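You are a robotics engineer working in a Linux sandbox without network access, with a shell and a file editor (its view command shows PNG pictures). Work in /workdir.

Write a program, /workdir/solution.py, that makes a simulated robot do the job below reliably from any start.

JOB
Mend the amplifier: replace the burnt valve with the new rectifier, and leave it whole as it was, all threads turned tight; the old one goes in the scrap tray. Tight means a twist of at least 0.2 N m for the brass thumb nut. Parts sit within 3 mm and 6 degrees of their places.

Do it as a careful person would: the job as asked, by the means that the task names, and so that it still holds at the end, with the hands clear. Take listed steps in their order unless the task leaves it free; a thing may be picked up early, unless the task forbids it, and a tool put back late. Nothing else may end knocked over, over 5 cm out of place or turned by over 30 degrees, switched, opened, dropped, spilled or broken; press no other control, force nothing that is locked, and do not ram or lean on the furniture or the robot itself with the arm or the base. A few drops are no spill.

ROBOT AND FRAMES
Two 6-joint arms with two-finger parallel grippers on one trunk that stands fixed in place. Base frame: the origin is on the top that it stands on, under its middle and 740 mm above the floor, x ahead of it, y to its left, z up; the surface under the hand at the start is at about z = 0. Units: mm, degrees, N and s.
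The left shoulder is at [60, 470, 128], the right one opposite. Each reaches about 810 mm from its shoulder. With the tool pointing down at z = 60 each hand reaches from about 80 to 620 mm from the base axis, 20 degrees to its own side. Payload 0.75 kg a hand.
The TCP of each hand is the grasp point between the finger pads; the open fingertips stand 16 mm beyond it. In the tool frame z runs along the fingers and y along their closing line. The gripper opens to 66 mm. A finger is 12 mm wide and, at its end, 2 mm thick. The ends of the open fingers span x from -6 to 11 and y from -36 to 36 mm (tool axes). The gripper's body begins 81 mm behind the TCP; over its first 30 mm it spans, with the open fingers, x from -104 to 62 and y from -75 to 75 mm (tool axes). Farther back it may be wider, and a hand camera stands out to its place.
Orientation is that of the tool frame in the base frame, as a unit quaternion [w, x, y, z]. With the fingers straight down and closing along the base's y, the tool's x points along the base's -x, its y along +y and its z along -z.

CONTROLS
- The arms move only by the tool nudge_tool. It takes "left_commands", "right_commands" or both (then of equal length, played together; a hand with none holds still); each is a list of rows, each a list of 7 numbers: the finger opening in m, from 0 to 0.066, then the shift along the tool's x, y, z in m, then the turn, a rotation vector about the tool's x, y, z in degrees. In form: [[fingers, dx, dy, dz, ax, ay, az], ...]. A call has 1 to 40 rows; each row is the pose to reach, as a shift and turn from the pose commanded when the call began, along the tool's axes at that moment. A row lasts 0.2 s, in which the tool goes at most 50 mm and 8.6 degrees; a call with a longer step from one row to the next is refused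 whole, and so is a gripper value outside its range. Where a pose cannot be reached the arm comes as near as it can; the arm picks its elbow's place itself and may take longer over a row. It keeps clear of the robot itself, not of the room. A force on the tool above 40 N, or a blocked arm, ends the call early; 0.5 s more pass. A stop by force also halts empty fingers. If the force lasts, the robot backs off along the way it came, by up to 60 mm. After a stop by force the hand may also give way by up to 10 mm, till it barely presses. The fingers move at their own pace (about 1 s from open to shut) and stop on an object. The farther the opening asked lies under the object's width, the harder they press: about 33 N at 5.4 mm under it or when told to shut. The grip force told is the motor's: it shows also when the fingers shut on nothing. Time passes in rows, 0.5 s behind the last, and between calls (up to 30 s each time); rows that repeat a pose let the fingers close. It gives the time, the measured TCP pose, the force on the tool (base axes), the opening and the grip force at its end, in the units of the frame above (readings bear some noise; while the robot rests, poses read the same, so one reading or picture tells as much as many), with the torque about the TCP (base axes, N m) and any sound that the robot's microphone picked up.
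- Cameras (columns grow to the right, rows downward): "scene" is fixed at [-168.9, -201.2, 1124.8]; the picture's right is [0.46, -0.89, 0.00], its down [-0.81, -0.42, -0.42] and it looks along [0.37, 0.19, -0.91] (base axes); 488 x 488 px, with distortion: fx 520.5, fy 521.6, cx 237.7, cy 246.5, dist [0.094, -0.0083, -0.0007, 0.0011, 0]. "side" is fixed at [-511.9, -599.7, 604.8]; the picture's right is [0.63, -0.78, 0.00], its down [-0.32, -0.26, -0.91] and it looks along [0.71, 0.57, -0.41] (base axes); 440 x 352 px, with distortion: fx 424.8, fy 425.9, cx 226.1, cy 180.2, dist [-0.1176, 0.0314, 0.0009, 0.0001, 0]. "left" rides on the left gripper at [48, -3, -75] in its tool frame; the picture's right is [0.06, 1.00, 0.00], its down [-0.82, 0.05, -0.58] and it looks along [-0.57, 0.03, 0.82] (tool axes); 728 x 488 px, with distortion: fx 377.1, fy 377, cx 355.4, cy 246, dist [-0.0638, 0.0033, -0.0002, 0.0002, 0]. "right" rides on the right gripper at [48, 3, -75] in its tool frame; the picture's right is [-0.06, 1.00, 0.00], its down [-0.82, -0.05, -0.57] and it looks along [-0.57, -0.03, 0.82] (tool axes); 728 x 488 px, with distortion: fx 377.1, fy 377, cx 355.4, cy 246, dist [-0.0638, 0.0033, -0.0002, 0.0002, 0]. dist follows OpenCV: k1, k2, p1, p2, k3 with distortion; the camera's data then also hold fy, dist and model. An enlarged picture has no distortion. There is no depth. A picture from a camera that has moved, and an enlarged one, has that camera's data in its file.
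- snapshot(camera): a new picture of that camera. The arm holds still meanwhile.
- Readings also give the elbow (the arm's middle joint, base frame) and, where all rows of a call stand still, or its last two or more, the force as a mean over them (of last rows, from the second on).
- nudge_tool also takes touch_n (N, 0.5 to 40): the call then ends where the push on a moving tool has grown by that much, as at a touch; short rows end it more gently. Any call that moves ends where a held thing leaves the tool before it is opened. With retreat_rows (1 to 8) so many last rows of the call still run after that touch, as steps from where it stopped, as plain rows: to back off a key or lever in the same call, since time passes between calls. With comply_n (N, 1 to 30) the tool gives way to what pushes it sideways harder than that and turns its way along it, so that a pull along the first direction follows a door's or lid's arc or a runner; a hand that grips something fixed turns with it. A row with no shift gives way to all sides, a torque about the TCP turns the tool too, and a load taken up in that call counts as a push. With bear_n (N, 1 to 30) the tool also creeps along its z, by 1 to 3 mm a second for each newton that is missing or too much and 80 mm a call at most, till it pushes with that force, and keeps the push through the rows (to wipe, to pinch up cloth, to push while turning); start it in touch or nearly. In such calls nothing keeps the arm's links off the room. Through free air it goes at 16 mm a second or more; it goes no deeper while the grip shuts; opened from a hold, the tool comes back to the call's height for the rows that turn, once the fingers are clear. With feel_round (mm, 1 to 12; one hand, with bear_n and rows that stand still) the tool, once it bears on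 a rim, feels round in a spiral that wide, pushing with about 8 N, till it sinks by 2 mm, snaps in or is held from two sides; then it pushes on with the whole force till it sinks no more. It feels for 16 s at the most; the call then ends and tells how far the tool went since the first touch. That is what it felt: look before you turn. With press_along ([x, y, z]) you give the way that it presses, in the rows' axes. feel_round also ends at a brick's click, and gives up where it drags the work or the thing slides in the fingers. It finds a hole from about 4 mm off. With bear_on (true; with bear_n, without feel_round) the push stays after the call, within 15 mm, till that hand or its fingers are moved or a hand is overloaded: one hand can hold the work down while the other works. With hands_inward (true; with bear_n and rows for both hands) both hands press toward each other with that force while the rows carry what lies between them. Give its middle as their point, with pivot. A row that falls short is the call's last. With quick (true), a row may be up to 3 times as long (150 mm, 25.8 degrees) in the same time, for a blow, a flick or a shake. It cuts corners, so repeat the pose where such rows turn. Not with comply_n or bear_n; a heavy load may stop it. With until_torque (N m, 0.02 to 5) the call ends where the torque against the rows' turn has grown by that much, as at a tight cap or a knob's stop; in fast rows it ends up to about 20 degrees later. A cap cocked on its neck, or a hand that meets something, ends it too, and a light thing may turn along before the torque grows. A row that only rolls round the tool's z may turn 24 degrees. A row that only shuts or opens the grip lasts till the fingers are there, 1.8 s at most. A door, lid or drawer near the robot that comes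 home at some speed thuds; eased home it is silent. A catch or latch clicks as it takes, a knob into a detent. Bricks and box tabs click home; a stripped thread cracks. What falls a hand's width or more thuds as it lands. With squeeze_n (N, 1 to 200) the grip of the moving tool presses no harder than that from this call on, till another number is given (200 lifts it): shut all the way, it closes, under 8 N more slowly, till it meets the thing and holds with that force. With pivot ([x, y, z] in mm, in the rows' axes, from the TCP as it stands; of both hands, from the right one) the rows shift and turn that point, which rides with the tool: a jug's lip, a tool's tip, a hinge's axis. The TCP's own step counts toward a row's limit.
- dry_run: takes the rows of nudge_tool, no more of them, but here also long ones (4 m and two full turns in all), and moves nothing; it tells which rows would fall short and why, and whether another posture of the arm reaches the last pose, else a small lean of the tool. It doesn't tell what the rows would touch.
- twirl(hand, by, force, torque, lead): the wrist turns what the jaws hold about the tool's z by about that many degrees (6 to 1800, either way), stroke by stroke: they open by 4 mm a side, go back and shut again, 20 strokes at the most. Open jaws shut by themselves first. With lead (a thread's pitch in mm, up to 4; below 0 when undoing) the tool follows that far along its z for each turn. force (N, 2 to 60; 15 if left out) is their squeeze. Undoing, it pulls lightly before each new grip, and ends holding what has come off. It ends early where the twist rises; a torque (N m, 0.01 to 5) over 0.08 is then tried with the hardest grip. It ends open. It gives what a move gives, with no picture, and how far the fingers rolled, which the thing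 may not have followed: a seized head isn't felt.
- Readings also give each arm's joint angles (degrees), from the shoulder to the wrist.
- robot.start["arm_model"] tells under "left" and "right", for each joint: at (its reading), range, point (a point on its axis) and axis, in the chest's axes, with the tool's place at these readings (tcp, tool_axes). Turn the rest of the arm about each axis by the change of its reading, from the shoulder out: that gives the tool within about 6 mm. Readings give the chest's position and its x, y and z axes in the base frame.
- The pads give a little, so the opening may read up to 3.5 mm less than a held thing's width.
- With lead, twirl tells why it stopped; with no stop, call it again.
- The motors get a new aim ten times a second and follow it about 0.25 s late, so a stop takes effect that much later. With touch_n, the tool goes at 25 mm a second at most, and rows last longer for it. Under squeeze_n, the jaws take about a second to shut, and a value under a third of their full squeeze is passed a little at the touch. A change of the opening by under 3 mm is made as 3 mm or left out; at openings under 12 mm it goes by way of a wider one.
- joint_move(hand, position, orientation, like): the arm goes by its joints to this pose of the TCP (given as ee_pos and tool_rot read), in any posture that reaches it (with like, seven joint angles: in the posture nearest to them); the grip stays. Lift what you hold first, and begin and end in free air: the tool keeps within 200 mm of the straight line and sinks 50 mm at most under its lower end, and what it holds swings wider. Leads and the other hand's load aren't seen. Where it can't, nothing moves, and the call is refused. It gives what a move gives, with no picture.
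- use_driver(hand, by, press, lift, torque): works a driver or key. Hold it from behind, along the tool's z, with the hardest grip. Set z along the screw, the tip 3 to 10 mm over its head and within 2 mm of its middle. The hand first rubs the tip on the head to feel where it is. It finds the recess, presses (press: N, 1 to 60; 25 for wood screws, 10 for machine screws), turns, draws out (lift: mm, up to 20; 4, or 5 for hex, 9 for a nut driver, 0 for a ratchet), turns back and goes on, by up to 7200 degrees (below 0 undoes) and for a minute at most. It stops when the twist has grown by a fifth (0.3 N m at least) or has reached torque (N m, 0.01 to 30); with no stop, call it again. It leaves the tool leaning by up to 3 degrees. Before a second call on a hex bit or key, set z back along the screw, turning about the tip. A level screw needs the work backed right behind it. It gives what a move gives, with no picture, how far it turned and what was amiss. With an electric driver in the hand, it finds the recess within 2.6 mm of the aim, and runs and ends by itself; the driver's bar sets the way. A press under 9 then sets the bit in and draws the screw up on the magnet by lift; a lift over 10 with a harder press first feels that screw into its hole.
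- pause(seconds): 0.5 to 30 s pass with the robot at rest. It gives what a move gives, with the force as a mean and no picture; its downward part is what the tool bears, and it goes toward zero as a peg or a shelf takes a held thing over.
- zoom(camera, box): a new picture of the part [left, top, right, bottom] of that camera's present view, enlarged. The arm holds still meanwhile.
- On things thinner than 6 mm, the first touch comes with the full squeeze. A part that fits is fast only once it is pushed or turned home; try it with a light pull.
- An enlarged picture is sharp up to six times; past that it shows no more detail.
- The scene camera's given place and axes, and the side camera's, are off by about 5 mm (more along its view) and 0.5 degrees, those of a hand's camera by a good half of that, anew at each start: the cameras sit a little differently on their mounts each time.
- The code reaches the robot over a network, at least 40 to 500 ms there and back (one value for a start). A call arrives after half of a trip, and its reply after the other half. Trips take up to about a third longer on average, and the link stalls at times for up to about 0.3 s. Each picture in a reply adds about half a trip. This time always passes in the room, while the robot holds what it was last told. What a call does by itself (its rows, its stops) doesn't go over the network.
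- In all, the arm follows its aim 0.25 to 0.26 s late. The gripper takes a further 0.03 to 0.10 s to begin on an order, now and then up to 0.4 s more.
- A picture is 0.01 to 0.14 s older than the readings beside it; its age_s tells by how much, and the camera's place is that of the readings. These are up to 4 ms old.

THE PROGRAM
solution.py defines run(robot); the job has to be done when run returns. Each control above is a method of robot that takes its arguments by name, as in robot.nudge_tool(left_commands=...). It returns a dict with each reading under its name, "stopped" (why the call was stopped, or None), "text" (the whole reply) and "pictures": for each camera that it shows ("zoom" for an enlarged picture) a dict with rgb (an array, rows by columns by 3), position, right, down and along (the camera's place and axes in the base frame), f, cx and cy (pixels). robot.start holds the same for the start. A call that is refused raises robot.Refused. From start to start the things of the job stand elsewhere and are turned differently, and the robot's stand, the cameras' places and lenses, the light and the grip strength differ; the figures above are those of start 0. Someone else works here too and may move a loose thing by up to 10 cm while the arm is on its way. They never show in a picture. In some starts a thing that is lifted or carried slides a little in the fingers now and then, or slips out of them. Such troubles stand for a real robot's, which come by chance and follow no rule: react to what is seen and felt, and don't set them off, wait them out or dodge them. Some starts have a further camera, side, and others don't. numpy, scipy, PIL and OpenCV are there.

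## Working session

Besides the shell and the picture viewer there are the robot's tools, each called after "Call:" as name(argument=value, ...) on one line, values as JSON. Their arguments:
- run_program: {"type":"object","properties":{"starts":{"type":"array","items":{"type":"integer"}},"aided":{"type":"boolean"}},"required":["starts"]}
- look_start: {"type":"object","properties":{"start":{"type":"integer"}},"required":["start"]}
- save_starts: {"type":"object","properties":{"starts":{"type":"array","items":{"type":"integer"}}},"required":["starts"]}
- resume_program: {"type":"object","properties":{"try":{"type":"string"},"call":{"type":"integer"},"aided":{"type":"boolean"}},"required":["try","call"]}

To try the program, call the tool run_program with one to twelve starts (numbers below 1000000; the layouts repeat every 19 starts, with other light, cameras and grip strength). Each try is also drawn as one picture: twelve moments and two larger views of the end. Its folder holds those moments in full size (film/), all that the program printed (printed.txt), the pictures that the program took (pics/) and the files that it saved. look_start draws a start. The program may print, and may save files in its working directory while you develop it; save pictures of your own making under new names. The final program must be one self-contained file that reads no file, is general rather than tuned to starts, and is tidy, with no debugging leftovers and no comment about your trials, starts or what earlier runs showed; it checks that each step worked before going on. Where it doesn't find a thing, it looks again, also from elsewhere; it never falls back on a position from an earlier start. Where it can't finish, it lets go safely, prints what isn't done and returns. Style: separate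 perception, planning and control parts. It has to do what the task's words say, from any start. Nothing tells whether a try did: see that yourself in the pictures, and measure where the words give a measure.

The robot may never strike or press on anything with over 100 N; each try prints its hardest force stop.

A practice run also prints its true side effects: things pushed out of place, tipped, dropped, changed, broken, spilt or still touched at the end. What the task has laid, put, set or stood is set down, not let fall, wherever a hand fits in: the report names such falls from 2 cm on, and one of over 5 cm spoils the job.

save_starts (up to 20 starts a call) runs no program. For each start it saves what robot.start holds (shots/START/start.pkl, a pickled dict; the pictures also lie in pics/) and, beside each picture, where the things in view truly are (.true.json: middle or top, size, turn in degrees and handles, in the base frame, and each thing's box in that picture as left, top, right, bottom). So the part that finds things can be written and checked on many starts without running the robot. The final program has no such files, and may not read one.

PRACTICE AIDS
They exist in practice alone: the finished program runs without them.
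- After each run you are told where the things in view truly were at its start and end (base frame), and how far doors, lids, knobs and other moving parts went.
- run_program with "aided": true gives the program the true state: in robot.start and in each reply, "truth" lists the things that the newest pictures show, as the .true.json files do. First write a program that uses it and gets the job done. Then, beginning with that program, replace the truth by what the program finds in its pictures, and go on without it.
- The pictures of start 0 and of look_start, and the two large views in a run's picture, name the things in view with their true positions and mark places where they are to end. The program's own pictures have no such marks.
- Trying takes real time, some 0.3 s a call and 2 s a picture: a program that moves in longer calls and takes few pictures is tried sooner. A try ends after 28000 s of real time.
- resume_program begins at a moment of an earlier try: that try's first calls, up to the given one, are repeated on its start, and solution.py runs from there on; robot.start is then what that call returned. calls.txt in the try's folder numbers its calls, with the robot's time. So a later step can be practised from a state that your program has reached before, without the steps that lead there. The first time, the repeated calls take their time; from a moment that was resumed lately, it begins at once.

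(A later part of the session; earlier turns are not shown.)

```bash
cd /workdir && wc -l src/*.py solution.py && cat w/build.py
```

```text
   136 src/00_head.py
   340 src/10_vision.py
   148 src/20_models.py
   217 src/30_find.py
   160 src/35_plan.py
   210 src/36_grips.py
   299 src/40_arm.py
   208 src/50_bench.py
   542 src/60_job.py
  2260 solution.py
  4520 total
import sys,glob,base64,zlib,pickle
src=''.join(open(f).read() for f in sorted(glob.glob('/workdir/src/*.py')))
if len(sys.argv)>1:
    src+=open('/workdir/w/dev.py').read()
    if len(sys.argv)>2: src+='\nSTATE=%r\n'%base64.b64encode(zlib.compress(open(sys.argv[2],'rb').read()))
    src+=open(sys.argv[1]).read()
open('/workdir/solution.py','w').write(src.rstrip()+'\n')
import ast; ast.parse(src)
```

```bash
cd /workdir && cat src/00_head.py src/10_vision.py
```

```text
"""Replace the burnt rectifier valve of an amplifier with two soft, loosely calibrated arms.

Units are mm, degrees, N and N m.  Poses are 4 x 4 matrices.  Unless said otherwise they
are given in the bench frame: it is fixed to the amplifier, with its origin on the mat
under the middle socket, x toward the transformers, y along the valves and z up.
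"""
import contextlib
import copy
import itertools

import cv2
import numpy as np
from scipy.spatial.transform import Rotation


class Trouble(Exception):
    """A step that could not be done."""


# ======================================================================================
# Geometry
# ======================================================================================

EX, EY, EZ = np.eye(3)


def unit(v):
    v = np.asarray(v, float)
    return v / (np.linalg.norm(v, axis=-1, keepdims=True) + 1e-12)


def turn(vector):
    """The rotation matrix of a rotation vector."""
    return cv2.Rodrigues(np.radians(np.asarray(vector, float)))[0]


def turn_vector(matrix):
    return np.degrees(Rotation.from_matrix(matrix).as_rotvec())


def pose(place=(0, 0, 0), axes=None):
    T = np.eye(4)
    T[:3, 3] = place
    if axes is not None:
        T[:3, :3] = axes
    return T


def step(x):
    """The pose of a shift and a rotation vector."""
    return pose(x[:3], turn(x[3:6]))


def step_of(T):
    return np.r_[T[:3, 3], turn_vector(T[:3, :3])]


def inverse(T):
    return pose(-T[:3, :3].T @ T[:3, 3], T[:3, :3].T)


def carry(T, points):
    return np.asarray(points, float) @ T[:3, :3].T + T[:3, 3]


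def shifted(T, by):
    return pose(by) @ T


def spin(angle):
    return pose(axes=turn([0, 0, angle]))


def difference(goal, now):
    """Shift and turn from one pose to another, along the axes they are given in."""
    return np.r_[goal[:3, 3] - now[:3, 3], turn_vector(goal[:3, :3] @ now[:3, :3].T)]


def blend(a, b, share):
    d = difference(b, a) * share
    return pose(a[:3, 3] + d[:3], turn(d[3:]) @ a[:3, :3])


def heading(angle):
    return np.array([np.cos(np.radians(angle)), np.sin(np.radians(angle)), 0.0])


def bearing(v):
    return float(np.degrees(np.arctan2(v[1], v[0])))


def wrap(angle, period=360.0):
    return (angle + period / 2) % period - period / 2


def angle_between(a, b):
    return float(np.degrees(np.arccos(np.clip(unit(a) @ unit(b), -1, 1))))


def angle_about(axis, a, b):
    """The turn about an axis that takes the direction a nearest to b."""
    return float(np.degrees(np.arctan2(axis @ np.cross(a, b), a @ b - (a @ axis) * (b @ axis))))


def level(T):
    """The pose stood upright."""
    return pose(T[:3, 3]) @ spin(bearing(T[:3, 0]))


def box_points(box, spacing=20.0):
    """Points all over the faces of a box."""
    ticks = [np.linspace(a, b, int(np.ceil((b - a) / spacing)) + 1) for a, b in zip(*box)]
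    points = np.stack(np.meshgrid(*ticks, indexing="ij"), -1).reshape(-1, 3)
    return points[((points == box[0]) | (points == box[1])).any(1)]


def disc_points(radius, count=12):
    """Points on the rim of a level disc, half way in, and in its middle."""
    rim = np.array([heading(a) for a in np.arange(count) * 360.0 / count]) * radius
    return np.vstack([rim, rim / 2, np.zeros(3)])


def grid_points(middle, reach, spacing):
    """Points of a grid on the mat within `reach` of a point, the nearest first."""
    ticks = np.arange(-(reach // spacing), reach // spacing + 1) * spacing
    points = sorted(((x, y, 0.0) for x in ticks for y in ticks if np.hypot(x, y) <= reach), key=np.linalg.norm)
    return np.array(points) + [middle[0], middle[1], 0]


def hand_pose(place, facing, lean=0.0):
    """Fingers down and the hand camera looking toward the bearing `facing`.

    With a positive lean the fingertips point ahead, along that bearing.
    """
    return pose(place, turn([0, 0, facing]) @ turn([0, 180 - lean, 0]))


# ======================================================================================
# Perception: cameras and the fit of edge models to pictures
# ======================================================================================

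class View:
    """A picture with its lens and its camera's pose; `blind` masks what hides the scene."""

    def __init__(self, picture):
        self.image = np.asarray(picture["rgb"], np.float32)
        self.height, self.width = self.image.shape[:2]
        u, _, v = np.linalg.svd(np.array([picture[k] for k in ("right", "down", "along")], float).T)
        self.pose = pose(picture["position"], u @ v)
        self.focal = np.array([picture["f"], picture.get("fy") or picture["f"]], float)
        self.centre = np.array([picture["cx"], picture["cy"]], float)
        dist = picture.get("dist")
        self.dist = np.zeros(5) if dist is None else np.asarray(dist, float)
        self.blind = np.zeros((self.height, self.width), bool)

    @property
    def eye(self):
        return self.pose[:3, 3]

    def at(self, new_pose):
        view = copy.copy(self)
        view.pose = new_pose
        return view

    def unmasked(self):
        view = copy.copy(self)
        view.blind = np.zeros_like(self.blind)
        return view

    def depth(self, points):
        return (np.asarray(points, float) - self.eye) @ self.pose[:3, 2]

    def pixels(self, points):
        d = (np.asarray(points, float) - self.eye) @ self.pose[:3, :3]
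        z = np.maximum(d[..., 2], 1.0)
        x, y = d[..., 0] / z, d[..., 1] / z
        k1, k2, p1, p2 = self.dist[:4]
        r2 = np.minimum(x * x + y * y, 2.0)
        gain = 1 + k1 * r2 + k2 * r2 * r2
        bent = np.stack([x * gain + 2 * p1 * x * y + p2 * (r2 + 2 * x * x),
                         y * gain + 2 * p2 * x * y + p1 * (r2 + 2 * y * y)], -1)
        return bent * self.focal + self.centre

    def rays(self, pixels):
        flat = (np.asarray(pixels, float) - self.centre) / self.focal
        flat = cv2.undistortPoints(flat.reshape(-1, 1, 2), np.eye(3), self.dist).reshape(flat.shape)
        return unit(np.concatenate([flat, np.ones(flat.shape[:-1] + (1,))], -1) @ self.pose[:3, :3].T)

    def on_level(self, pixels, z):
        """Where the rays of these pixels meet the level z."""
        rays = self.rays(pixels)
        return self.eye + rays * ((z - self.eye[2]) / np.minimum(rays[..., 2], -1e-3))[..., None]

    def shows(self, points, margin=4):
        u = self.pixels(points)
        inside = ((u[..., 0] > margin) & (u[..., 0] < self.width - 1 - margin) & (u[..., 1] > margin)
                  & (u[..., 1] < self.height - 1 - margin) & (self.depth(points) > 20))
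        column = np.clip(u[..., 0], 0, self.width - 1).astype(int)
        row = np.clip(u[..., 1], 0, self.height - 1).astype(int)
        return inside & ~self.blind[row, column]

    def outline(self, points, grow=0):
        """A mask of the convex hull of these points in the picture."""
        mask = np.zeros((self.height, self.width), np.uint8)
        hull = cv2.convexHull(np.clip(self.pixels(points), -2e4, 2e4).astype(np.int32))
        cv2.fillConvexPoly(mask, hull, 1)
        if grow:
            cv2.polylines(mask, [hull], True, 1, 2 * int(grow) + 1)
        return mask > 0

    def hide(self, points, grow=4):
        self.blind = self.blind | self.outline(points, grow)

    def colours(self, points):
        return sample(self.image, self.pixels(points))

    def mask(self, *colours):
        """The pixels that have one of these colours: ranges of hue, saturation and value."""
        hue, saturation, value = cv2.split(cv2.cvtColor(cv2.blur(self.image, (3, 3)) / 255, cv2.COLOR_RGB2HSV))
        mask = np.zeros(hue.shape, bool)
        for (h0, h1), (s0, s1), (v0, v1) in colours:
            mask |= (((hue - h0) % 360 <= h1 - h0) & (saturation >= s0) & (saturation <= s1)
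                     & (value >= v0) & (value <= v1))
        return mask & ~self.blind

    def painted(self, *colours):
        """The view in black and white: white where it has one of these colours."""
        view = copy.copy(self)
        view.image = cv2.blur(np.dstack([self.mask(*colours).astype(np.float32) * 255] * 3), (3, 3))
        return view

    def patches(self, colours, z, areas):
        """The middles, on the level z, of the patches of these colours whose size in mm2 is within `areas`."""
        mask = cv2.morphologyEx(self.mask(*colours).astype(np.uint8), cv2.MORPH_CLOSE, np.ones((5, 5), np.uint8))
        _, _, stats, middles = cv2.connectedComponentsWithStats(mask)
        if len(middles) < 2:
            return []
        points = self.on_level(middles[1:], z)
        sizes = stats[1:, cv2.CC_STAT_AREA] * (self.depth(points) / self.focal[0]) ** 2
        return list(points[(sizes > areas[0]) & (sizes < areas[1]) & (self.depth(points) < 620)])


def sample(image, pixels):
    flat = np.asarray(pixels, np.float32).reshape(-1, 2)
    count = len(flat)
    flat = np.vstack([flat, np.zeros((-count % 1024, 2), np.float32)]).reshape(-1, 1024, 2)
    values = cv2.remap(image, flat, None, cv2.INTER_LINEAR, borderMode=cv2.BORDER_REPLICATE)
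    return values.reshape((-1,) + image.shape[2:])[:count].reshape(np.shape(pixels)[:-1] + image.shape[2:])


# An edge model is an array with a row for each sample: its point, the edge's direction, the
# outward normal and a polarity (1: darker inside, -1: lighter inside, 0: either).

def edge_rows(points, along, outward, polarity):
    points = np.asarray(points, float)
    return np.c_[points, np.broadcast_to(along, points.shape), np.broadcast_to(outward, points.shape),
                 np.full(len(points), float(polarity))]


def line_edges(a, b, outward, polarity, count):
    a, b = np.asarray(a, float), np.asarray(b, float)
    shares = (np.arange(count)[:, None] + 0.5) / count
    return edge_rows(a + shares * (b - a), unit(b - a), outward, polarity)


def ring_edges(centre, radius, polarity=0, count=24):
    out = np.array([heading(a) for a in np.arange(count) * 360.0 / count])
    return edge_rows(np.asarray(centre, float) + radius * out, np.cross(EZ, out), out, polarity)


def flank_edges(centre, radius, z0, z1, eye, polarity=0, count=8):
    """The two outlines of an upright cylinder."""
    centre = np.array([centre[0], centre[1], 0.0])
    toward = (eye - centre) * [1, 1, 0]
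    spread = np.degrees(np.arccos(min(radius / (np.linalg.norm(toward) + 1e-9), 1.0)))
    rows = []
    for sign in (-1, 1):
        out = heading(bearing(toward) + sign * spread)
        foot = centre + radius * out
        rows.append(line_edges(foot + z0 * EZ, foot + z1 * EZ, out, polarity, count))
    return np.vstack(rows)


def box_edges(box, eye, polarity=0, rounding=0.0, spacing=4.0, creases=False):
    """The outline of a box as seen from `eye`, and its near edges if `creases`."""
    corners = np.array(box, float)
    rows = [np.zeros((0, 10))]
    for axis in range(3):
        a, b = [i for i in range(3) if i != axis]
        length = corners[1, axis] - corners[0, axis] - 2 * rounding - 2
        count = int(length / spacing)
        for side_a, side_b in ((0, 0), (0, 1), (1, 0), (1, 1)):
            na, nb = np.eye(3)[a] * (2 * side_a - 1), np.eye(3)[b] * (2 * side_b - 1)
            start = np.zeros(3)
            start[[axis, a, b]] = corners[0, axis] + rounding + 1, corners[side_a, a], corners[side_b, b]
            facing = int((eye - start) @ na > 0) + int((eye - start) @ nb > 0)
            if count < 1 or facing == 0 or (facing == 2 and not creases):
                continue
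            out = unit(na + nb if facing == 2 else np.cross(np.eye(3)[axis], eye - start))
            out *= np.sign(out @ (na + nb))
            if nb[2] >= 0:
                start += rounding * (out - na - nb)
            rows.append(line_edges(start, start + length * np.eye(3)[axis], out, polarity * (facing == 1), count))
    return np.vstack(rows)


def behind(points, eye, boxes, margin=0.8):
    """Which points are hidden from the eye by one of the boxes."""
    hidden = np.zeros(len(points), bool)
    sight = eye - points
    sight = np.where(abs(sight) < 1e-9, 1e-9, sight)
    for low, high in boxes:
        t0, t1 = (np.add(low, margin) - points) / sight, (np.subtract(high, margin) - points) / sight
        enter, leave = np.minimum(t0, t1).max(1), np.maximum(t0, t1).min(1)
        hidden |= (enter < leave) & (leave > 0) & (enter < 1)
    return hidden


def edge_normals(view, rows):
    """The pixels of edge samples, and their outward normals in the picture."""
    pixels = view.pixels(rows[:, :3])
    along = unit(view.pixels(rows[:, :3] + 0.1 * rows[:, 3:6]) - pixels)
    normals = np.c_[along[:, 1], -along[:, 0]]
    outward = view.pixels(rows[:, :3] + 0.1 * rows[:, 6:9]) - pixels
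    return pixels, normals * np.where((outward * normals).sum(1) < 0, -1, 1)[:, None]


def seen_edges(view, model, T):
    """The samples of a model at pose T that a view shows, with their pixels and normals."""
    local = view.at(inverse(T) @ view.pose)
    rows, boxes = model(local.eye)
    rows = rows[local.shows(rows[:, :3]) & ~behind(rows[:, :3], local.eye, boxes)]
    return (rows,) + edge_normals(local, rows)


def nearest_edges(image, pixels, normals, polarity, reach):
    """How far along each normal the likeliest edge lies, and a weight for its contrast."""
    offsets = np.arange(-reach - 1, reach + 1.01)
    along = np.c_[-normals[:, 1], normals[:, 0]]
    line = pixels[:, None] + offsets[None, :, None] * normals[:, None]
    profile = sum(sample(image, line + k * along[:, None]) for k in (-1.5, 0, 1.5)) / 3
    slope, offsets = (profile[:, 2:] - profile[:, :-2]) / 2, offsets[1:-1]
    size = np.where(polarity[:, None] * slope.mean(2) < 0, 0, np.sqrt((slope ** 2).mean(2)))
    contrast = size / np.sqrt(profile[:, 1:-1].mean(2) + 12)
    peak = np.zeros(size.shape, bool)
    peak[:, 1:-1] = (size[:, 1:-1] >= size[:, :-2]) & (size[:, 1:-1] > size[:, 2:])
    merit = peak * np.minimum(contrast, 1 + 0.2 * contrast) * np.exp(-0.5 * (offsets / (0.8 * reach)) ** 2)
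    n, i = np.arange(len(pixels)), merit.argmax(1).clip(1, len(offsets) - 2)
    before, top, after = size[n, i - 1], size[n, i], size[n, i + 1]
    fine = np.clip(0.5 * (before - after) / np.minimum(before - 2 * top + after, -1e-6), -0.5, 0.5)
    return offsets[i] + fine, peak[n, i] * np.clip((contrast[n, i] - 0.15) / 0.4, 0, 1)


class Fit:
    """Parameters that lay a model on pictures; `support` is the share of samples on an edge."""

    def __init__(self, x, cov, support=0.0, count=0):
        self.x, self.cov, self.support, self.count = x, cov, support, count

    def good(self, support=0.55, count=25):
        return self.support >= support and self.count >= count


def fit_edges(views, model, place, spread, reaches, start=None):
    """Find x so that the model at the pose place(x) lies on the edges of the views.

    `spread` holds the standard deviations (or the covariance) of x about zero, and
    `reaches` how many pixels far each round looks.
    """
    spread = np.asarray(spread, float)
    prior = np.linalg.inv(spread) if spread.ndim == 2 else np.diag(spread ** -2.0)
    x = np.zeros(len(prior)) if start is None else np.array(start, float)
    for reach in reaches:
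        found = []
        for view in views:
            rows, pixels, normals = seen_edges(view, model, place(x))
            if len(rows):
                offsets, weights = nearest_edges(view.image, pixels, normals, rows[:, 9], reach)
                found.append((view, rows[:, :3], pixels + offsets[:, None] * normals, normals, weights))
        if not found:
            return Fit(x, np.linalg.inv(prior))

        def misses(x):
            T = place(x)
            return np.concatenate([((goal - view.pixels(carry(T, points))) * normals).sum(1)
                                   for view, points, goal, normals, _ in found])

        weights, scale = np.concatenate([f[4] for f in found]), max(0.5, reach / 5)
        for _ in range(3):
            miss = misses(x)
            slopes = np.stack([(miss - misses(x + 0.01 * e)) / 0.01 for e in np.eye(len(x))], 1)
            w = weights / (scale ** 2 + miss ** 2) / 4
            normal = slopes.T @ (slopes * w[:, None]) + prior
            x = x + np.linalg.solve(normal, slopes.T @ (w * miss) - prior @ x)
    on_edge = (abs(misses(x)) < max(1.0, reaches[-1] / 3)) & (weights > 0.3)
    return Fit(x, np.linalg.inv(normal), float(on_edge.mean()), int(on_edge.sum()))


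class Slopes:
    """Smoothed colour gradients of a view, to score many placements of a model at once."""

    def __init__(self, view, blur):
        self.view = view
        smooth = cv2.GaussianBlur(np.sqrt(view.image + 8), (0, 0), blur) * (blur / 2.5)
        self.gx, self.gy = cv2.Sobel(smooth, -1, 1, 0) / 8, cv2.Sobel(smooth, -1, 0, 1) / 8
        for g in (self.gx, self.gy):
            g[view.blind] = 0
            g[[0, -1]] = 0
            g[:, [0, -1]] = 0

    def score(self, pixels, normals, polarity):
        column = np.clip(pixels[..., 0] + 0.5, 0, self.view.width - 1).astype(int)
        row = np.clip(pixels[..., 1] + 0.5, 0, self.view.height - 1).astype(int)
        gx, gy = self.gx[row, column], self.gy[row, column]
        nx, ny = normals[:, 0, None].astype(np.float32), normals[:, 1, None].astype(np.float32)
        across, along = gx * nx + gy * ny, gx * ny - gy * nx
        size = np.sqrt((across ** 2).mean(-1)) * (across.mean(-1) * polarity >= 0)
        return np.clip((size - 2 * np.sqrt((along ** 2).mean(-1))) / 0.15, 0, 1).mean(-1)


def search_camera_turn(view, model, span=10.0, roll=8.0):
    """The turn of a camera, about its own axes, that best lays a model on its picture."""
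    rows, _, normals = seen_edges(view, model, np.eye(4))
    if len(rows) < 20:
        return np.zeros(3)
    every = len(rows) // 200 + 1
    rows, normals = rows[::every], normals[::every]
    slopes, local = Slopes(view, 2.5), view.at(np.eye(4))
    points = carry(inverse(view.pose), rows[:, :3])
    tilts = np.arange(-span, span + 0.01, np.degrees(4 / view.focal[0]))
    best = (-1.0, np.zeros(3))
    for twist in np.arange(-roll, roll + 0.01, 2.0):
        turns = np.array([(a, b, twist) for a in tilts for b in tilts])
        moved = points @ Rotation.from_rotvec(np.radians(turns)).as_matrix()
        scores = slopes.score(local.pixels(moved), normals, rows[:, 9])
        if scores.max() > best[0]:
            best = (scores.max(), turns[scores.argmax()])
    return best[1]


def refit(views, model, guess, spread, reach=20, finest=2):
    """The pose near a guess that lays the model on the views, and its fit."""
    reaches = [r for r in (30, 20, 12, 8, 5, 3, 2) if finest <= r <= reach]
    fit = fit_edges(views, model, lambda x: guess @ step(x), np.maximum(spread, 0.01), reaches)
    return guess @ step(fit.x), fit


def search_places(views, model, middle, span, yaws, spacing):
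    """Poses of a model on the level of `middle` that suit the views, the likeliest first."""
    ticks = [np.arange(-half, half + 0.01, spacing) for half in span]
    shifts = np.stack(np.meshgrid(*ticks, [0.0], indexing="ij"), -1).reshape(-1, 3) + middle
    cells = np.round((shifts - middle) / 160).astype(int) @ [1, 100, 0]
    scores = np.zeros((len(yaws), len(shifts)))
    for view in views:
        slopes = Slopes(view, np.clip(0.6 * spacing * view.focal[0] / np.linalg.norm(view.eye - middle), 1, 8))
        for (i, yaw), cell in itertools.product(enumerate(yaws), np.unique(cells)):
            near = shifts[cells == cell]
            local = view.at(inverse(pose(near.mean(0)) @ spin(yaw)) @ view.pose)
            rows, boxes = model(local.eye)
            rows = rows[~behind(rows[:, :3], local.eye, boxes)]
            rows = rows[::len(rows) // 120 + 1]
            normals = edge_normals(local, rows)[1]
            points = carry(spin(yaw), rows[:, :3]) + near[:, None]
            scores[i, cells == cell] += slopes.score(view.pixels(points), normals, rows[:, 9])
    while scores.max() > 0:
        i, j = np.unravel_index(scores.argmax(), scores.shape)
        yield pose(shifts[j]) @ spin(yaws[i])
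        scores[np.ix_(abs(yaws - yaws[i]) < 15, np.linalg.norm(shifts - shifts[j], axis=1) < 4 * spacing)] = 0


def find_outline(views, model, middle, span, yaws, count):
    """The pose of a model that stands on the level of `middle` within `span` of it, or None."""
    found = [refit(views, model, guess, [10, 10, 2, 0.5, 0.5, 6], 20, 8)
             for guess in itertools.islice(search_places(views, model, middle, span, yaws, 8), 3)]
    found = [(fit.count, level(T)) for T, fit in found if fit.good(0.7, count)]
    return max(found, key=lambda pair: pair[0])[1] if found else None
```

```bash
cd /workdir && cat src/20_models.py src/30_find.py
```

```text
# ======================================================================================
# Perception: the shapes of the things
# ======================================================================================

DECK_Z = 50.0
STUD_Y = 112.0
NUT_RADIUS, NUT_HEIGHT = 13.0, 13.0
NUT_SEAT_Z, THREAD_TOP, STUD_TOP = 53.0, 59.0, 62.0
CHASSIS = ((-45, -140, 8), (125, 140, DECK_Z))
CAGE = ((-26.8, -74.7, DECK_Z), (26.8, 74.7, 156))
FLANGES = [((-16, -126.8, DECK_Z), (16, -74.7, 53)), ((-16, 74.7, DECK_Z), (16, 126.8, 53))]
CORES = [((78.2, -112.8, DECK_Z), (105.9, -37.1, 112)), ((78.2, 37.1, DECK_Z), (105.9, 112.8, 112))]
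BELLS = [((66, -107, 49), (119, -43, 107)), ((66, 43, 49), (119, 107, 107))]
CAPACITOR = ((79, -16, DECK_Z), (111, 16, 108))
SOCKET_Y, SOCKET_Z = 46.0, 64.0
SOCKETS = [((-16, y - 16, DECK_Z), (16, y + 16, SOCKET_Z)) for y in (-SOCKET_Y, 0, SOCKET_Y)]

# A valve's frame has its origin between the pin tips, z toward the dome and its stripe at -x.
PIN_LENGTH, BASE_TOP, SHOULDER, VALVE_LENGTH = 12.0, 36.3, 80.0, 94.0
BASE_RADIUS, GLASS_RADIUS = 14.9, 14.1

TRAY, TRAY_FLOOR = ((-55, -75, 0), (55, 75, 30)), 4.0
TRAY_WALLS = [((-55, -75, 0), (-51, 75, 30)), ((51, -75, 0), (55, 75, 30)),
              ((-55, -75, 0), (55, -71, 30)), ((-55, 71, 0), (55, 75, 30))]
STAND = ((-35, -35, 0), (35, 35, 18))
# The leaflet's frame has its origin in the middle of its foot; its face leans back.
LEAFLET, LEAFLET_LEAN = ((0, -210, 0), (120, 210, 300)), pose(axes=turn([0, 28, 0]))

# Colours as ranges of hue, saturation and value.
MAT = (130, 205), (0.16, 1), (0.06, 1)
RED = (-14, 13), (0.45, 1), (0.12, 1)
BROWN = (9, 31), (0.38, 1), (0.12, 1)
WOOD = (24, 46), (0.33, 1), (0.2, 1)
BRASS = (36, 66), (0.4, 1), (0.15, 1)
GLARE = (0, 360), (0, 1), (0.96, 1)
PAPER = (0, 110), (0, 0.3), (0.4, 1)


def seated_valve(socket):
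    return pose((0, socket * SOCKET_Y, SOCKET_Z - PIN_LENGTH))


def on_stud(end, z):
    return pose((0, end * STUD_Y, z))


def ground(point):
    """The height of what a thing at this place would lie on."""
    (x0, y0, _), (x1, y1, _) = CHASSIS
    return DECK_Z if x0 < point[0] < x1 and y0 < point[1] < y1 else 0.0


def cage_model(eye):
    rows = [box_edges(CAGE, eye, 1, spacing=3)]
    for flange in FLANGES:
        edges = box_edges(flange, eye, 1, spacing=2)
        rows.append(edges[abs(edges[:, 1]) > CAGE[1][1] + 1])
    return np.vstack(rows), [CAGE] + FLANGES


def box_model(box):
    """A box that is lighter than what is around it."""
    return lambda eye: (box_edges(box, eye, -1), [])


def leaflet_model(eye):
    half = LEAFLET[1][1]
    rows = [line_edges((0, -half, 0), (0, half, 0), -EX, -1, 60)]
    for end in (-1, 1):
        rows.append(line_edges((0, end * half, 0), carry(LEAFLET_LEAN, (0, end * half, 170)), end * EY, -1, 24))
    return np.vstack(rows), []


def nut_model(eye):
    """A thumb nut whose underside lies at the origin: its top's rim and its bore."""
    top = NUT_HEIGHT * EZ
    return np.vstack([ring_edges(top, NUT_RADIUS - 0.35, 0, 48), ring_edges(top, 3.2, 1, 24)]), []


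def base_model(eye):
    """A valve's base: its flanks, and its two rims as far as they show."""
    rows = [flank_edges((0, 0), BASE_RADIUS, PIN_LENGTH + 1, BASE_TOP - 1, eye, 0, 12)]
    for z in (PIN_LENGTH, BASE_TOP):
        rim = ring_edges((0, 0, z), BASE_RADIUS, 0, 60)
        rows.append(rim[(rim[:, 6:9] * unit(eye - rim[:, :3])).sum(1) > 0.05])
    return np.vstack(rows), []


def valve_model(eye):
    """A valve's base, the flanks of its glass and the outline of its dome."""
    middle = SHOULDER * EZ
    sight = unit(eye - middle)
    near = GLASS_RADIUS / np.linalg.norm(eye - middle)
    side = unit(np.cross(sight, EZ))
    around = np.array([turn(sight * angle) @ side for angle in range(0, 360, 10)])
    out = around * np.sqrt(max(1 - near ** 2, 0)) + near * sight
    dome = edge_rows(middle + GLASS_RADIUS * out, np.cross(sight, around), out, 0)
    glass = flank_edges((0, 0), GLASS_RADIUS, BASE_TOP + 4, SHOULDER, eye, 0, 14)
    return np.vstack([base_model(eye)[0], glass, dome[out[:, 2] > 0]]), []


class Amplifier:
    """The amplifier with the parts that are on it at present."""

    def __init__(self):
        self.cage = np.eye(4)
        self.nuts = {1: NUT_SEAT_Z, -1: NUT_SEAT_Z}
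        self.valves = {-1, 0, 1}

    def __call__(self, eye):
        rows = [box_edges(CHASSIS, eye, 0, 2.0, 5.0, True), ring_edges((95, 0, 109.6), 16.4)]
        rows += [box_edges(core, eye, 1) for core in CORES]
        boxes = [((-44, -139, 0), (124, 139, 49.5)), CAPACITOR] + CORES + BELLS
        if self.cage is not None:
            edges, solids = cage_model(eye)
            rows.append(np.c_[carry(self.cage, edges[:, :3]), edges[:, 3:]])
            boxes += solids
        else:
            rows += [box_edges(socket, eye, 0, 0.0, 2.0, True) for socket in SOCKETS]
            boxes += SOCKETS + [((-14, k * SOCKET_Y - 14, SOCKET_Z), (14, k * SOCKET_Y + 14, 143)) for k in self.valves]
        for end, z in self.nuts.items():
            boxes.append(((-13, end * STUD_Y - 13, z), (13, end * STUD_Y + 13, z + NUT_HEIGHT)))
        return np.vstack(rows), boxes


def finger_model(opening):
    """The outlines of both fingers that a hand camera sees, in the tool frame."""
    rows = []
    for sign in (-1, 1):
        def at(x, y, z):
            return np.array([x, sign * (y + opening / 2), z])
        inward = -sign * EY
        rows += [line_edges(at(8.4, 0, 16), at(0.6, -0.08, 16), inward, 1, 8),
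                 line_edges(at(-1.4, 0.05, 14.8), at(-21.6, 5.7, -40), inward, 1, 25),
                 line_edges(at(9.6, 0.1, 15.3), at(16.5, 15.9, -20), EX, 1, 20)]
    rows = np.vstack(rows)
    return lambda eye: (rows, [])


def finger_hulls(opening):
    blade = [(10.5, 0, 16), (-1, 0, 16), (-1, 2, 16), (10, 2, 16), (-22, 5, -40), (-21, 24, -40),
             (21, 24, -40), (23, 2, -42)]
    root = [(23, 2, -42), (33, 2, -53), (35, 28, -56), (21, 24, -40), (-22, 5, -40), (-27, 6, -56),
            (-27, 28, -56), (20, 2, -62), (20, 28, -62)]
    return [(np.array(part, float) + [0, opening / 2, 0]) * [1, sign, 1]
            for part in (blade, root) for sign in (-1, 1)]



# ======================================================================================
# Perception: finding the things
# ======================================================================================

def find_amplifier(views):
    """The bench frame in the base frame, as fixed cameras show it; None if they do not."""
    amplifier, found = Amplifier(), []
    for view in views:
        guesses = search_places([view], amplifier, np.array([220.0, 0, 0]), (200, 240), np.arange(-40.0, 41, 5), 8)
        for guess in itertools.islice(guesses, 4):
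            fit = fit_edges([view], amplifier, lambda x: guess @ step(x), [15, 15, 3, 0.5, 0.5, 4], (6, 4, 3, 2))
            if fit.good(0.62, 200):
                found.append(step_of(guess @ step(fit.x)))
                break
    return step(np.mean(found, 0) * [1, 1, 0, 0, 0, 1]) if found else None


def find_leaflet(view):
    """The pose of the leaflet's face, or None."""
    foot = find_outline([view.painted(PAPER)], leaflet_model, np.array([200.0, 250, 0]), (130, 260),
                        np.arange(-30.0, 31, 5), 50)
    return None if foot is None else foot @ LEAFLET_LEAN


def share_of(view, colours, points):
    """The share of these points at which the view has one of the colours."""
    return float(sample(view.mask(*colours).astype(np.float32), view.pixels(points)).mean())


def valve_skin(view, valve, z0, z1):
    """Points on the side of a valve that faces the camera."""
    toward = bearing(carry(inverse(valve), view.eye))
    return carry(valve, [heading(toward + a) * GLASS_RADIUS + z * EZ
                         for a in range(-60, 61, 10) for z in np.linspace(z0, z1, 8)])


def blackness(view, valve):
    """Near 1 for a valve with black glass, near 0 for a clear one."""
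    glass = view.colours(valve_skin(view, valve, 44, 66)).max(-1)
    return 1 - np.median(glass) / np.median(view.image[~view.blind].max(-1))


def find_burnt_socket(view):
    """Which socket holds the valve with a brown base and black glass; None if that is not plain."""
    marks = {}
    for socket in (-1, 0, 1):
        valve = seated_valve(socket)
        base = valve_skin(view, valve, PIN_LENGTH + 3, BASE_TOP - 3)
        marks[socket] = share_of(view, [BROWN], base) + np.clip(blackness(view, valve), 0, 0.7)
    second, first = sorted(marks, key=marks.get)[-2:]
    return first if marks[first] > max(0.8, marks[second] + 0.3) else None


def stripe_bearing(view, valve):
    """The bearing, in the valve's frame, of the yellow stripe on its base; None if it does not show."""
    local = view.at(inverse(valve) @ view.pose)
    angles = bearing(local.eye) + np.arange(-68.0, 68.1)
    around = np.array([heading(a) for a in angles]) * (BASE_RADIUS + 0.3)
    points = around[:, None] + np.linspace(PIN_LENGTH + 5, BASE_TOP - 5, 12)[:, None] * EZ
    if local.shows(points).mean() < 0.9:
        return None
    red, green, blue = np.moveaxis(local.colours(points), -1, 0)
    yellow = np.median((np.minimum(red, green) - blue) / (red + green + blue + 10), axis=1)
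    yellow -= np.median(yellow)
    peak = yellow.argmax()
    band = np.flatnonzero((yellow > yellow[peak] / 2) & (abs(np.arange(len(angles)) - peak) < 22))
    if yellow[peak] < 0.08 or not 6 <= len(band) <= 30 or band[0] == 0 or band[-1] == len(angles) - 1:
        return None
    return float(wrap(angles[band].mean()))


class Mat:
    """Where the mat has been seen bare."""

    def __init__(self):
        self.views = []

    def add(self, view):
        self.views.append(view.painted(MAT))

    def bare(self, points):
        seen = np.zeros(np.shape(points)[:-1], bool)
        for view in self.views:
            seen |= view.shows(points) & (view.colours(points)[..., 0] > 200)
        return seen


class Part:
    """A loose thing with its last known pose; it is `lost` while that is in doubt.

    Its shape is made of boxes, rounded sideways by `radius`.  `width` is what the fingers
    read when they hold it.  Each kind has `find`, which gives its pose in a view, or None.
    """

    def __init__(self, name, model, boxes, radius=0.0, width=None):
        self.name, self.model, self.boxes, self.radius, self.width = name, model, boxes, radius, width
        core = np.vstack([box_points(box, 26) for box in boxes])
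        self.points = np.vstack([core + rim for rim in disc_points(radius, 8)[:8]]) if radius else core
        self.pose, self.lost = None, True

    @property
    def middle(self):
        return carry(self.pose, (self.points.min(0) + self.points.max(0)) / 2)


class Box(Part):
    """A plain box of certain colours that stands on the mat."""

    def __init__(self, name, box, colours, walls=None):
        super().__init__(name, box_model(box), walls or [box])
        self.colours, self.size = colours, np.subtract(box[1], box[0])

    def find(self, view):
        x, y, z = self.size
        places = view.patches(self.colours, z / 2, (0.3 * x * y, 1.9 * x * y))
        for place in places + ([] if self.pose is None else [self.middle]):
            T = find_outline([view.painted(*self.colours)], self.model, place * [1, 1, 0], (y / 3, y / 3),
                             np.arange(-90.0, 90, 6), 0.25 * (x + y))
            if T is not None:
                return T
        return None


class Cage(Part):
    """The valve cage; its frame is the bench frame when it is in its place."""

    def __init__(self):
        super().__init__("valve cage", cage_model, [CAGE] + FLANGES, width=53.4)

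    def find(self, view):
        last = level(self.pose)
        guesses = [self.pose, shifted(last, (ground(last[:3, 3]) - DECK_Z - last[2, 3]) * EZ)]
        for guess in itertools.chain(guesses, self.elsewhere(view)):
            T, fit = refit([view], self.model, guess, [6, 6, 4, 1.5, 1.5, 4])
            if fit.good(0.7, 70):
                return T
        return None

    def elsewhere(self, view):
        ahead = view.on_level((view.width / 2, view.height / 3), 0.0)
        yaws = bearing(self.pose[:3, 0]) + np.arange(-85.0, 86, 5)
        yield from itertools.islice(search_places([view], self.model, ahead - DECK_Z * EZ, (160, 160), yaws, 8), 3)


class Nut(Part):
    """A thumb nut; `twin` is the other one, which is not to be taken for it."""

    def __init__(self, name):
        super().__init__(name, nut_model, [((0, 0, 0), (0, 0, NUT_HEIGHT))], NUT_RADIUS, 23.3)
        self.twin = None

    def find(self, view):
        guesses = [level(self.pose)] + [pose((top[0], top[1], z)) for z in (0.0, DECK_Z) for top in view.patches(
            [BRASS, GLARE], z + 0.8 * NUT_HEIGHT, (250, 1100)) if ground(top) == z]
        found = []
        for guess in guesses:
            T, fit = refit([view], self.model, pose(guess[:3, 3]), [4, 4, 4, 0, 0, 0], 12)
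            place = T[:3, 3]
            around = place + disc_points(NUT_RADIUS + 9)[:12]
            rests = abs(place[2] - 5 - DECK_Z) < 12 if ground(place) else share_of(view, [MAT], around) > 0.4
            if fit.good(0.5, 30) and rests and np.linalg.norm(place - self.twin.pose[:3, 3]) > 20:
                found.append((fit.support - np.linalg.norm(place - self.pose[:3, 3]) / 1000, T))
        return max(found, key=lambda pair: pair[0])[1] if found else None


class Valve(Part):
    """A valve with a brown base; it is `keyed` while its pose also tells where its stripe is."""

    def __init__(self, name, burnt):
        super().__init__(name, valve_model, [((0, 0, 0), (0, 0, VALVE_LENGTH))], BASE_RADIUS, 26.7)
        self.burnt, self.keyed = burnt, False

    @property
    def upright(self):
        return self.pose[2, 2] > 0.9

    def find(self, view):
        slopes = Slopes(view, 2.0)
        brown, foreign = (view.mask(*colours).astype(np.float32) for colours in ([BROWN], [MAT, BROWN, WOOD]))

        def merit(T):
            rows, pixels, normals = seen_edges(view, self.model, T)
            if len(rows) < 50:
                return -1.0
            base = view.pixels(valve_skin(view, T, PIN_LENGTH + 3, BASE_TOP - 3))
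            glass = view.pixels(valve_skin(view, T, BASE_TOP + 5, SHOULDER))
            return slopes.score(pixels, normals, rows[:, 9]) + sample(brown, base).mean() - sample(foreign, glass).mean()

        def best(guesses, reach):
            found = [(1.7, None)]
            for guess in guesses:
                spread = [5, 5, 2, 0.5, 0.5, 0] if guess[2, 2] > 0.9 else [5, 5, 5, 5, 5, 0]
                T, fit = refit([view], self.model, guess, spread, reach)
                if fit.good(0.45, 35) and (blackness(view, T) > 0.5) == self.burnt:
                    found.append((fit.support + merit(T), T))
            return max(found, key=lambda pair: pair[0])[1]

        def guesses():
            for z in (0.0, DECK_Z):
                for base in view.patches([BROWN], z + BASE_RADIUS, (150, 1300)):
                    if ground(base) == z:
                        yield from sorted((lying_valve(base, d) for d in range(0, 360, 8)), key=merit)[-3:]
                        yield pose(view.on_level(view.pixels(base), z + 24) - 24 * EZ)

        T = None if self.pose is None else best([self.pose], 20)
        if T is None:
            T, self.keyed = best(guesses(), 12), False
        return T


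def lying_valve(base, direction):
    """The pose of a valve that lies with the middle of its base there and its dome toward a bearing."""
    axis = unit(heading(direction) - 0.03 * EZ)
    side = unit(np.cross(axis, EZ))
    return pose(base - axis * (PIN_LENGTH + BASE_TOP) / 2, np.c_[side, np.cross(axis, side), axis])
```

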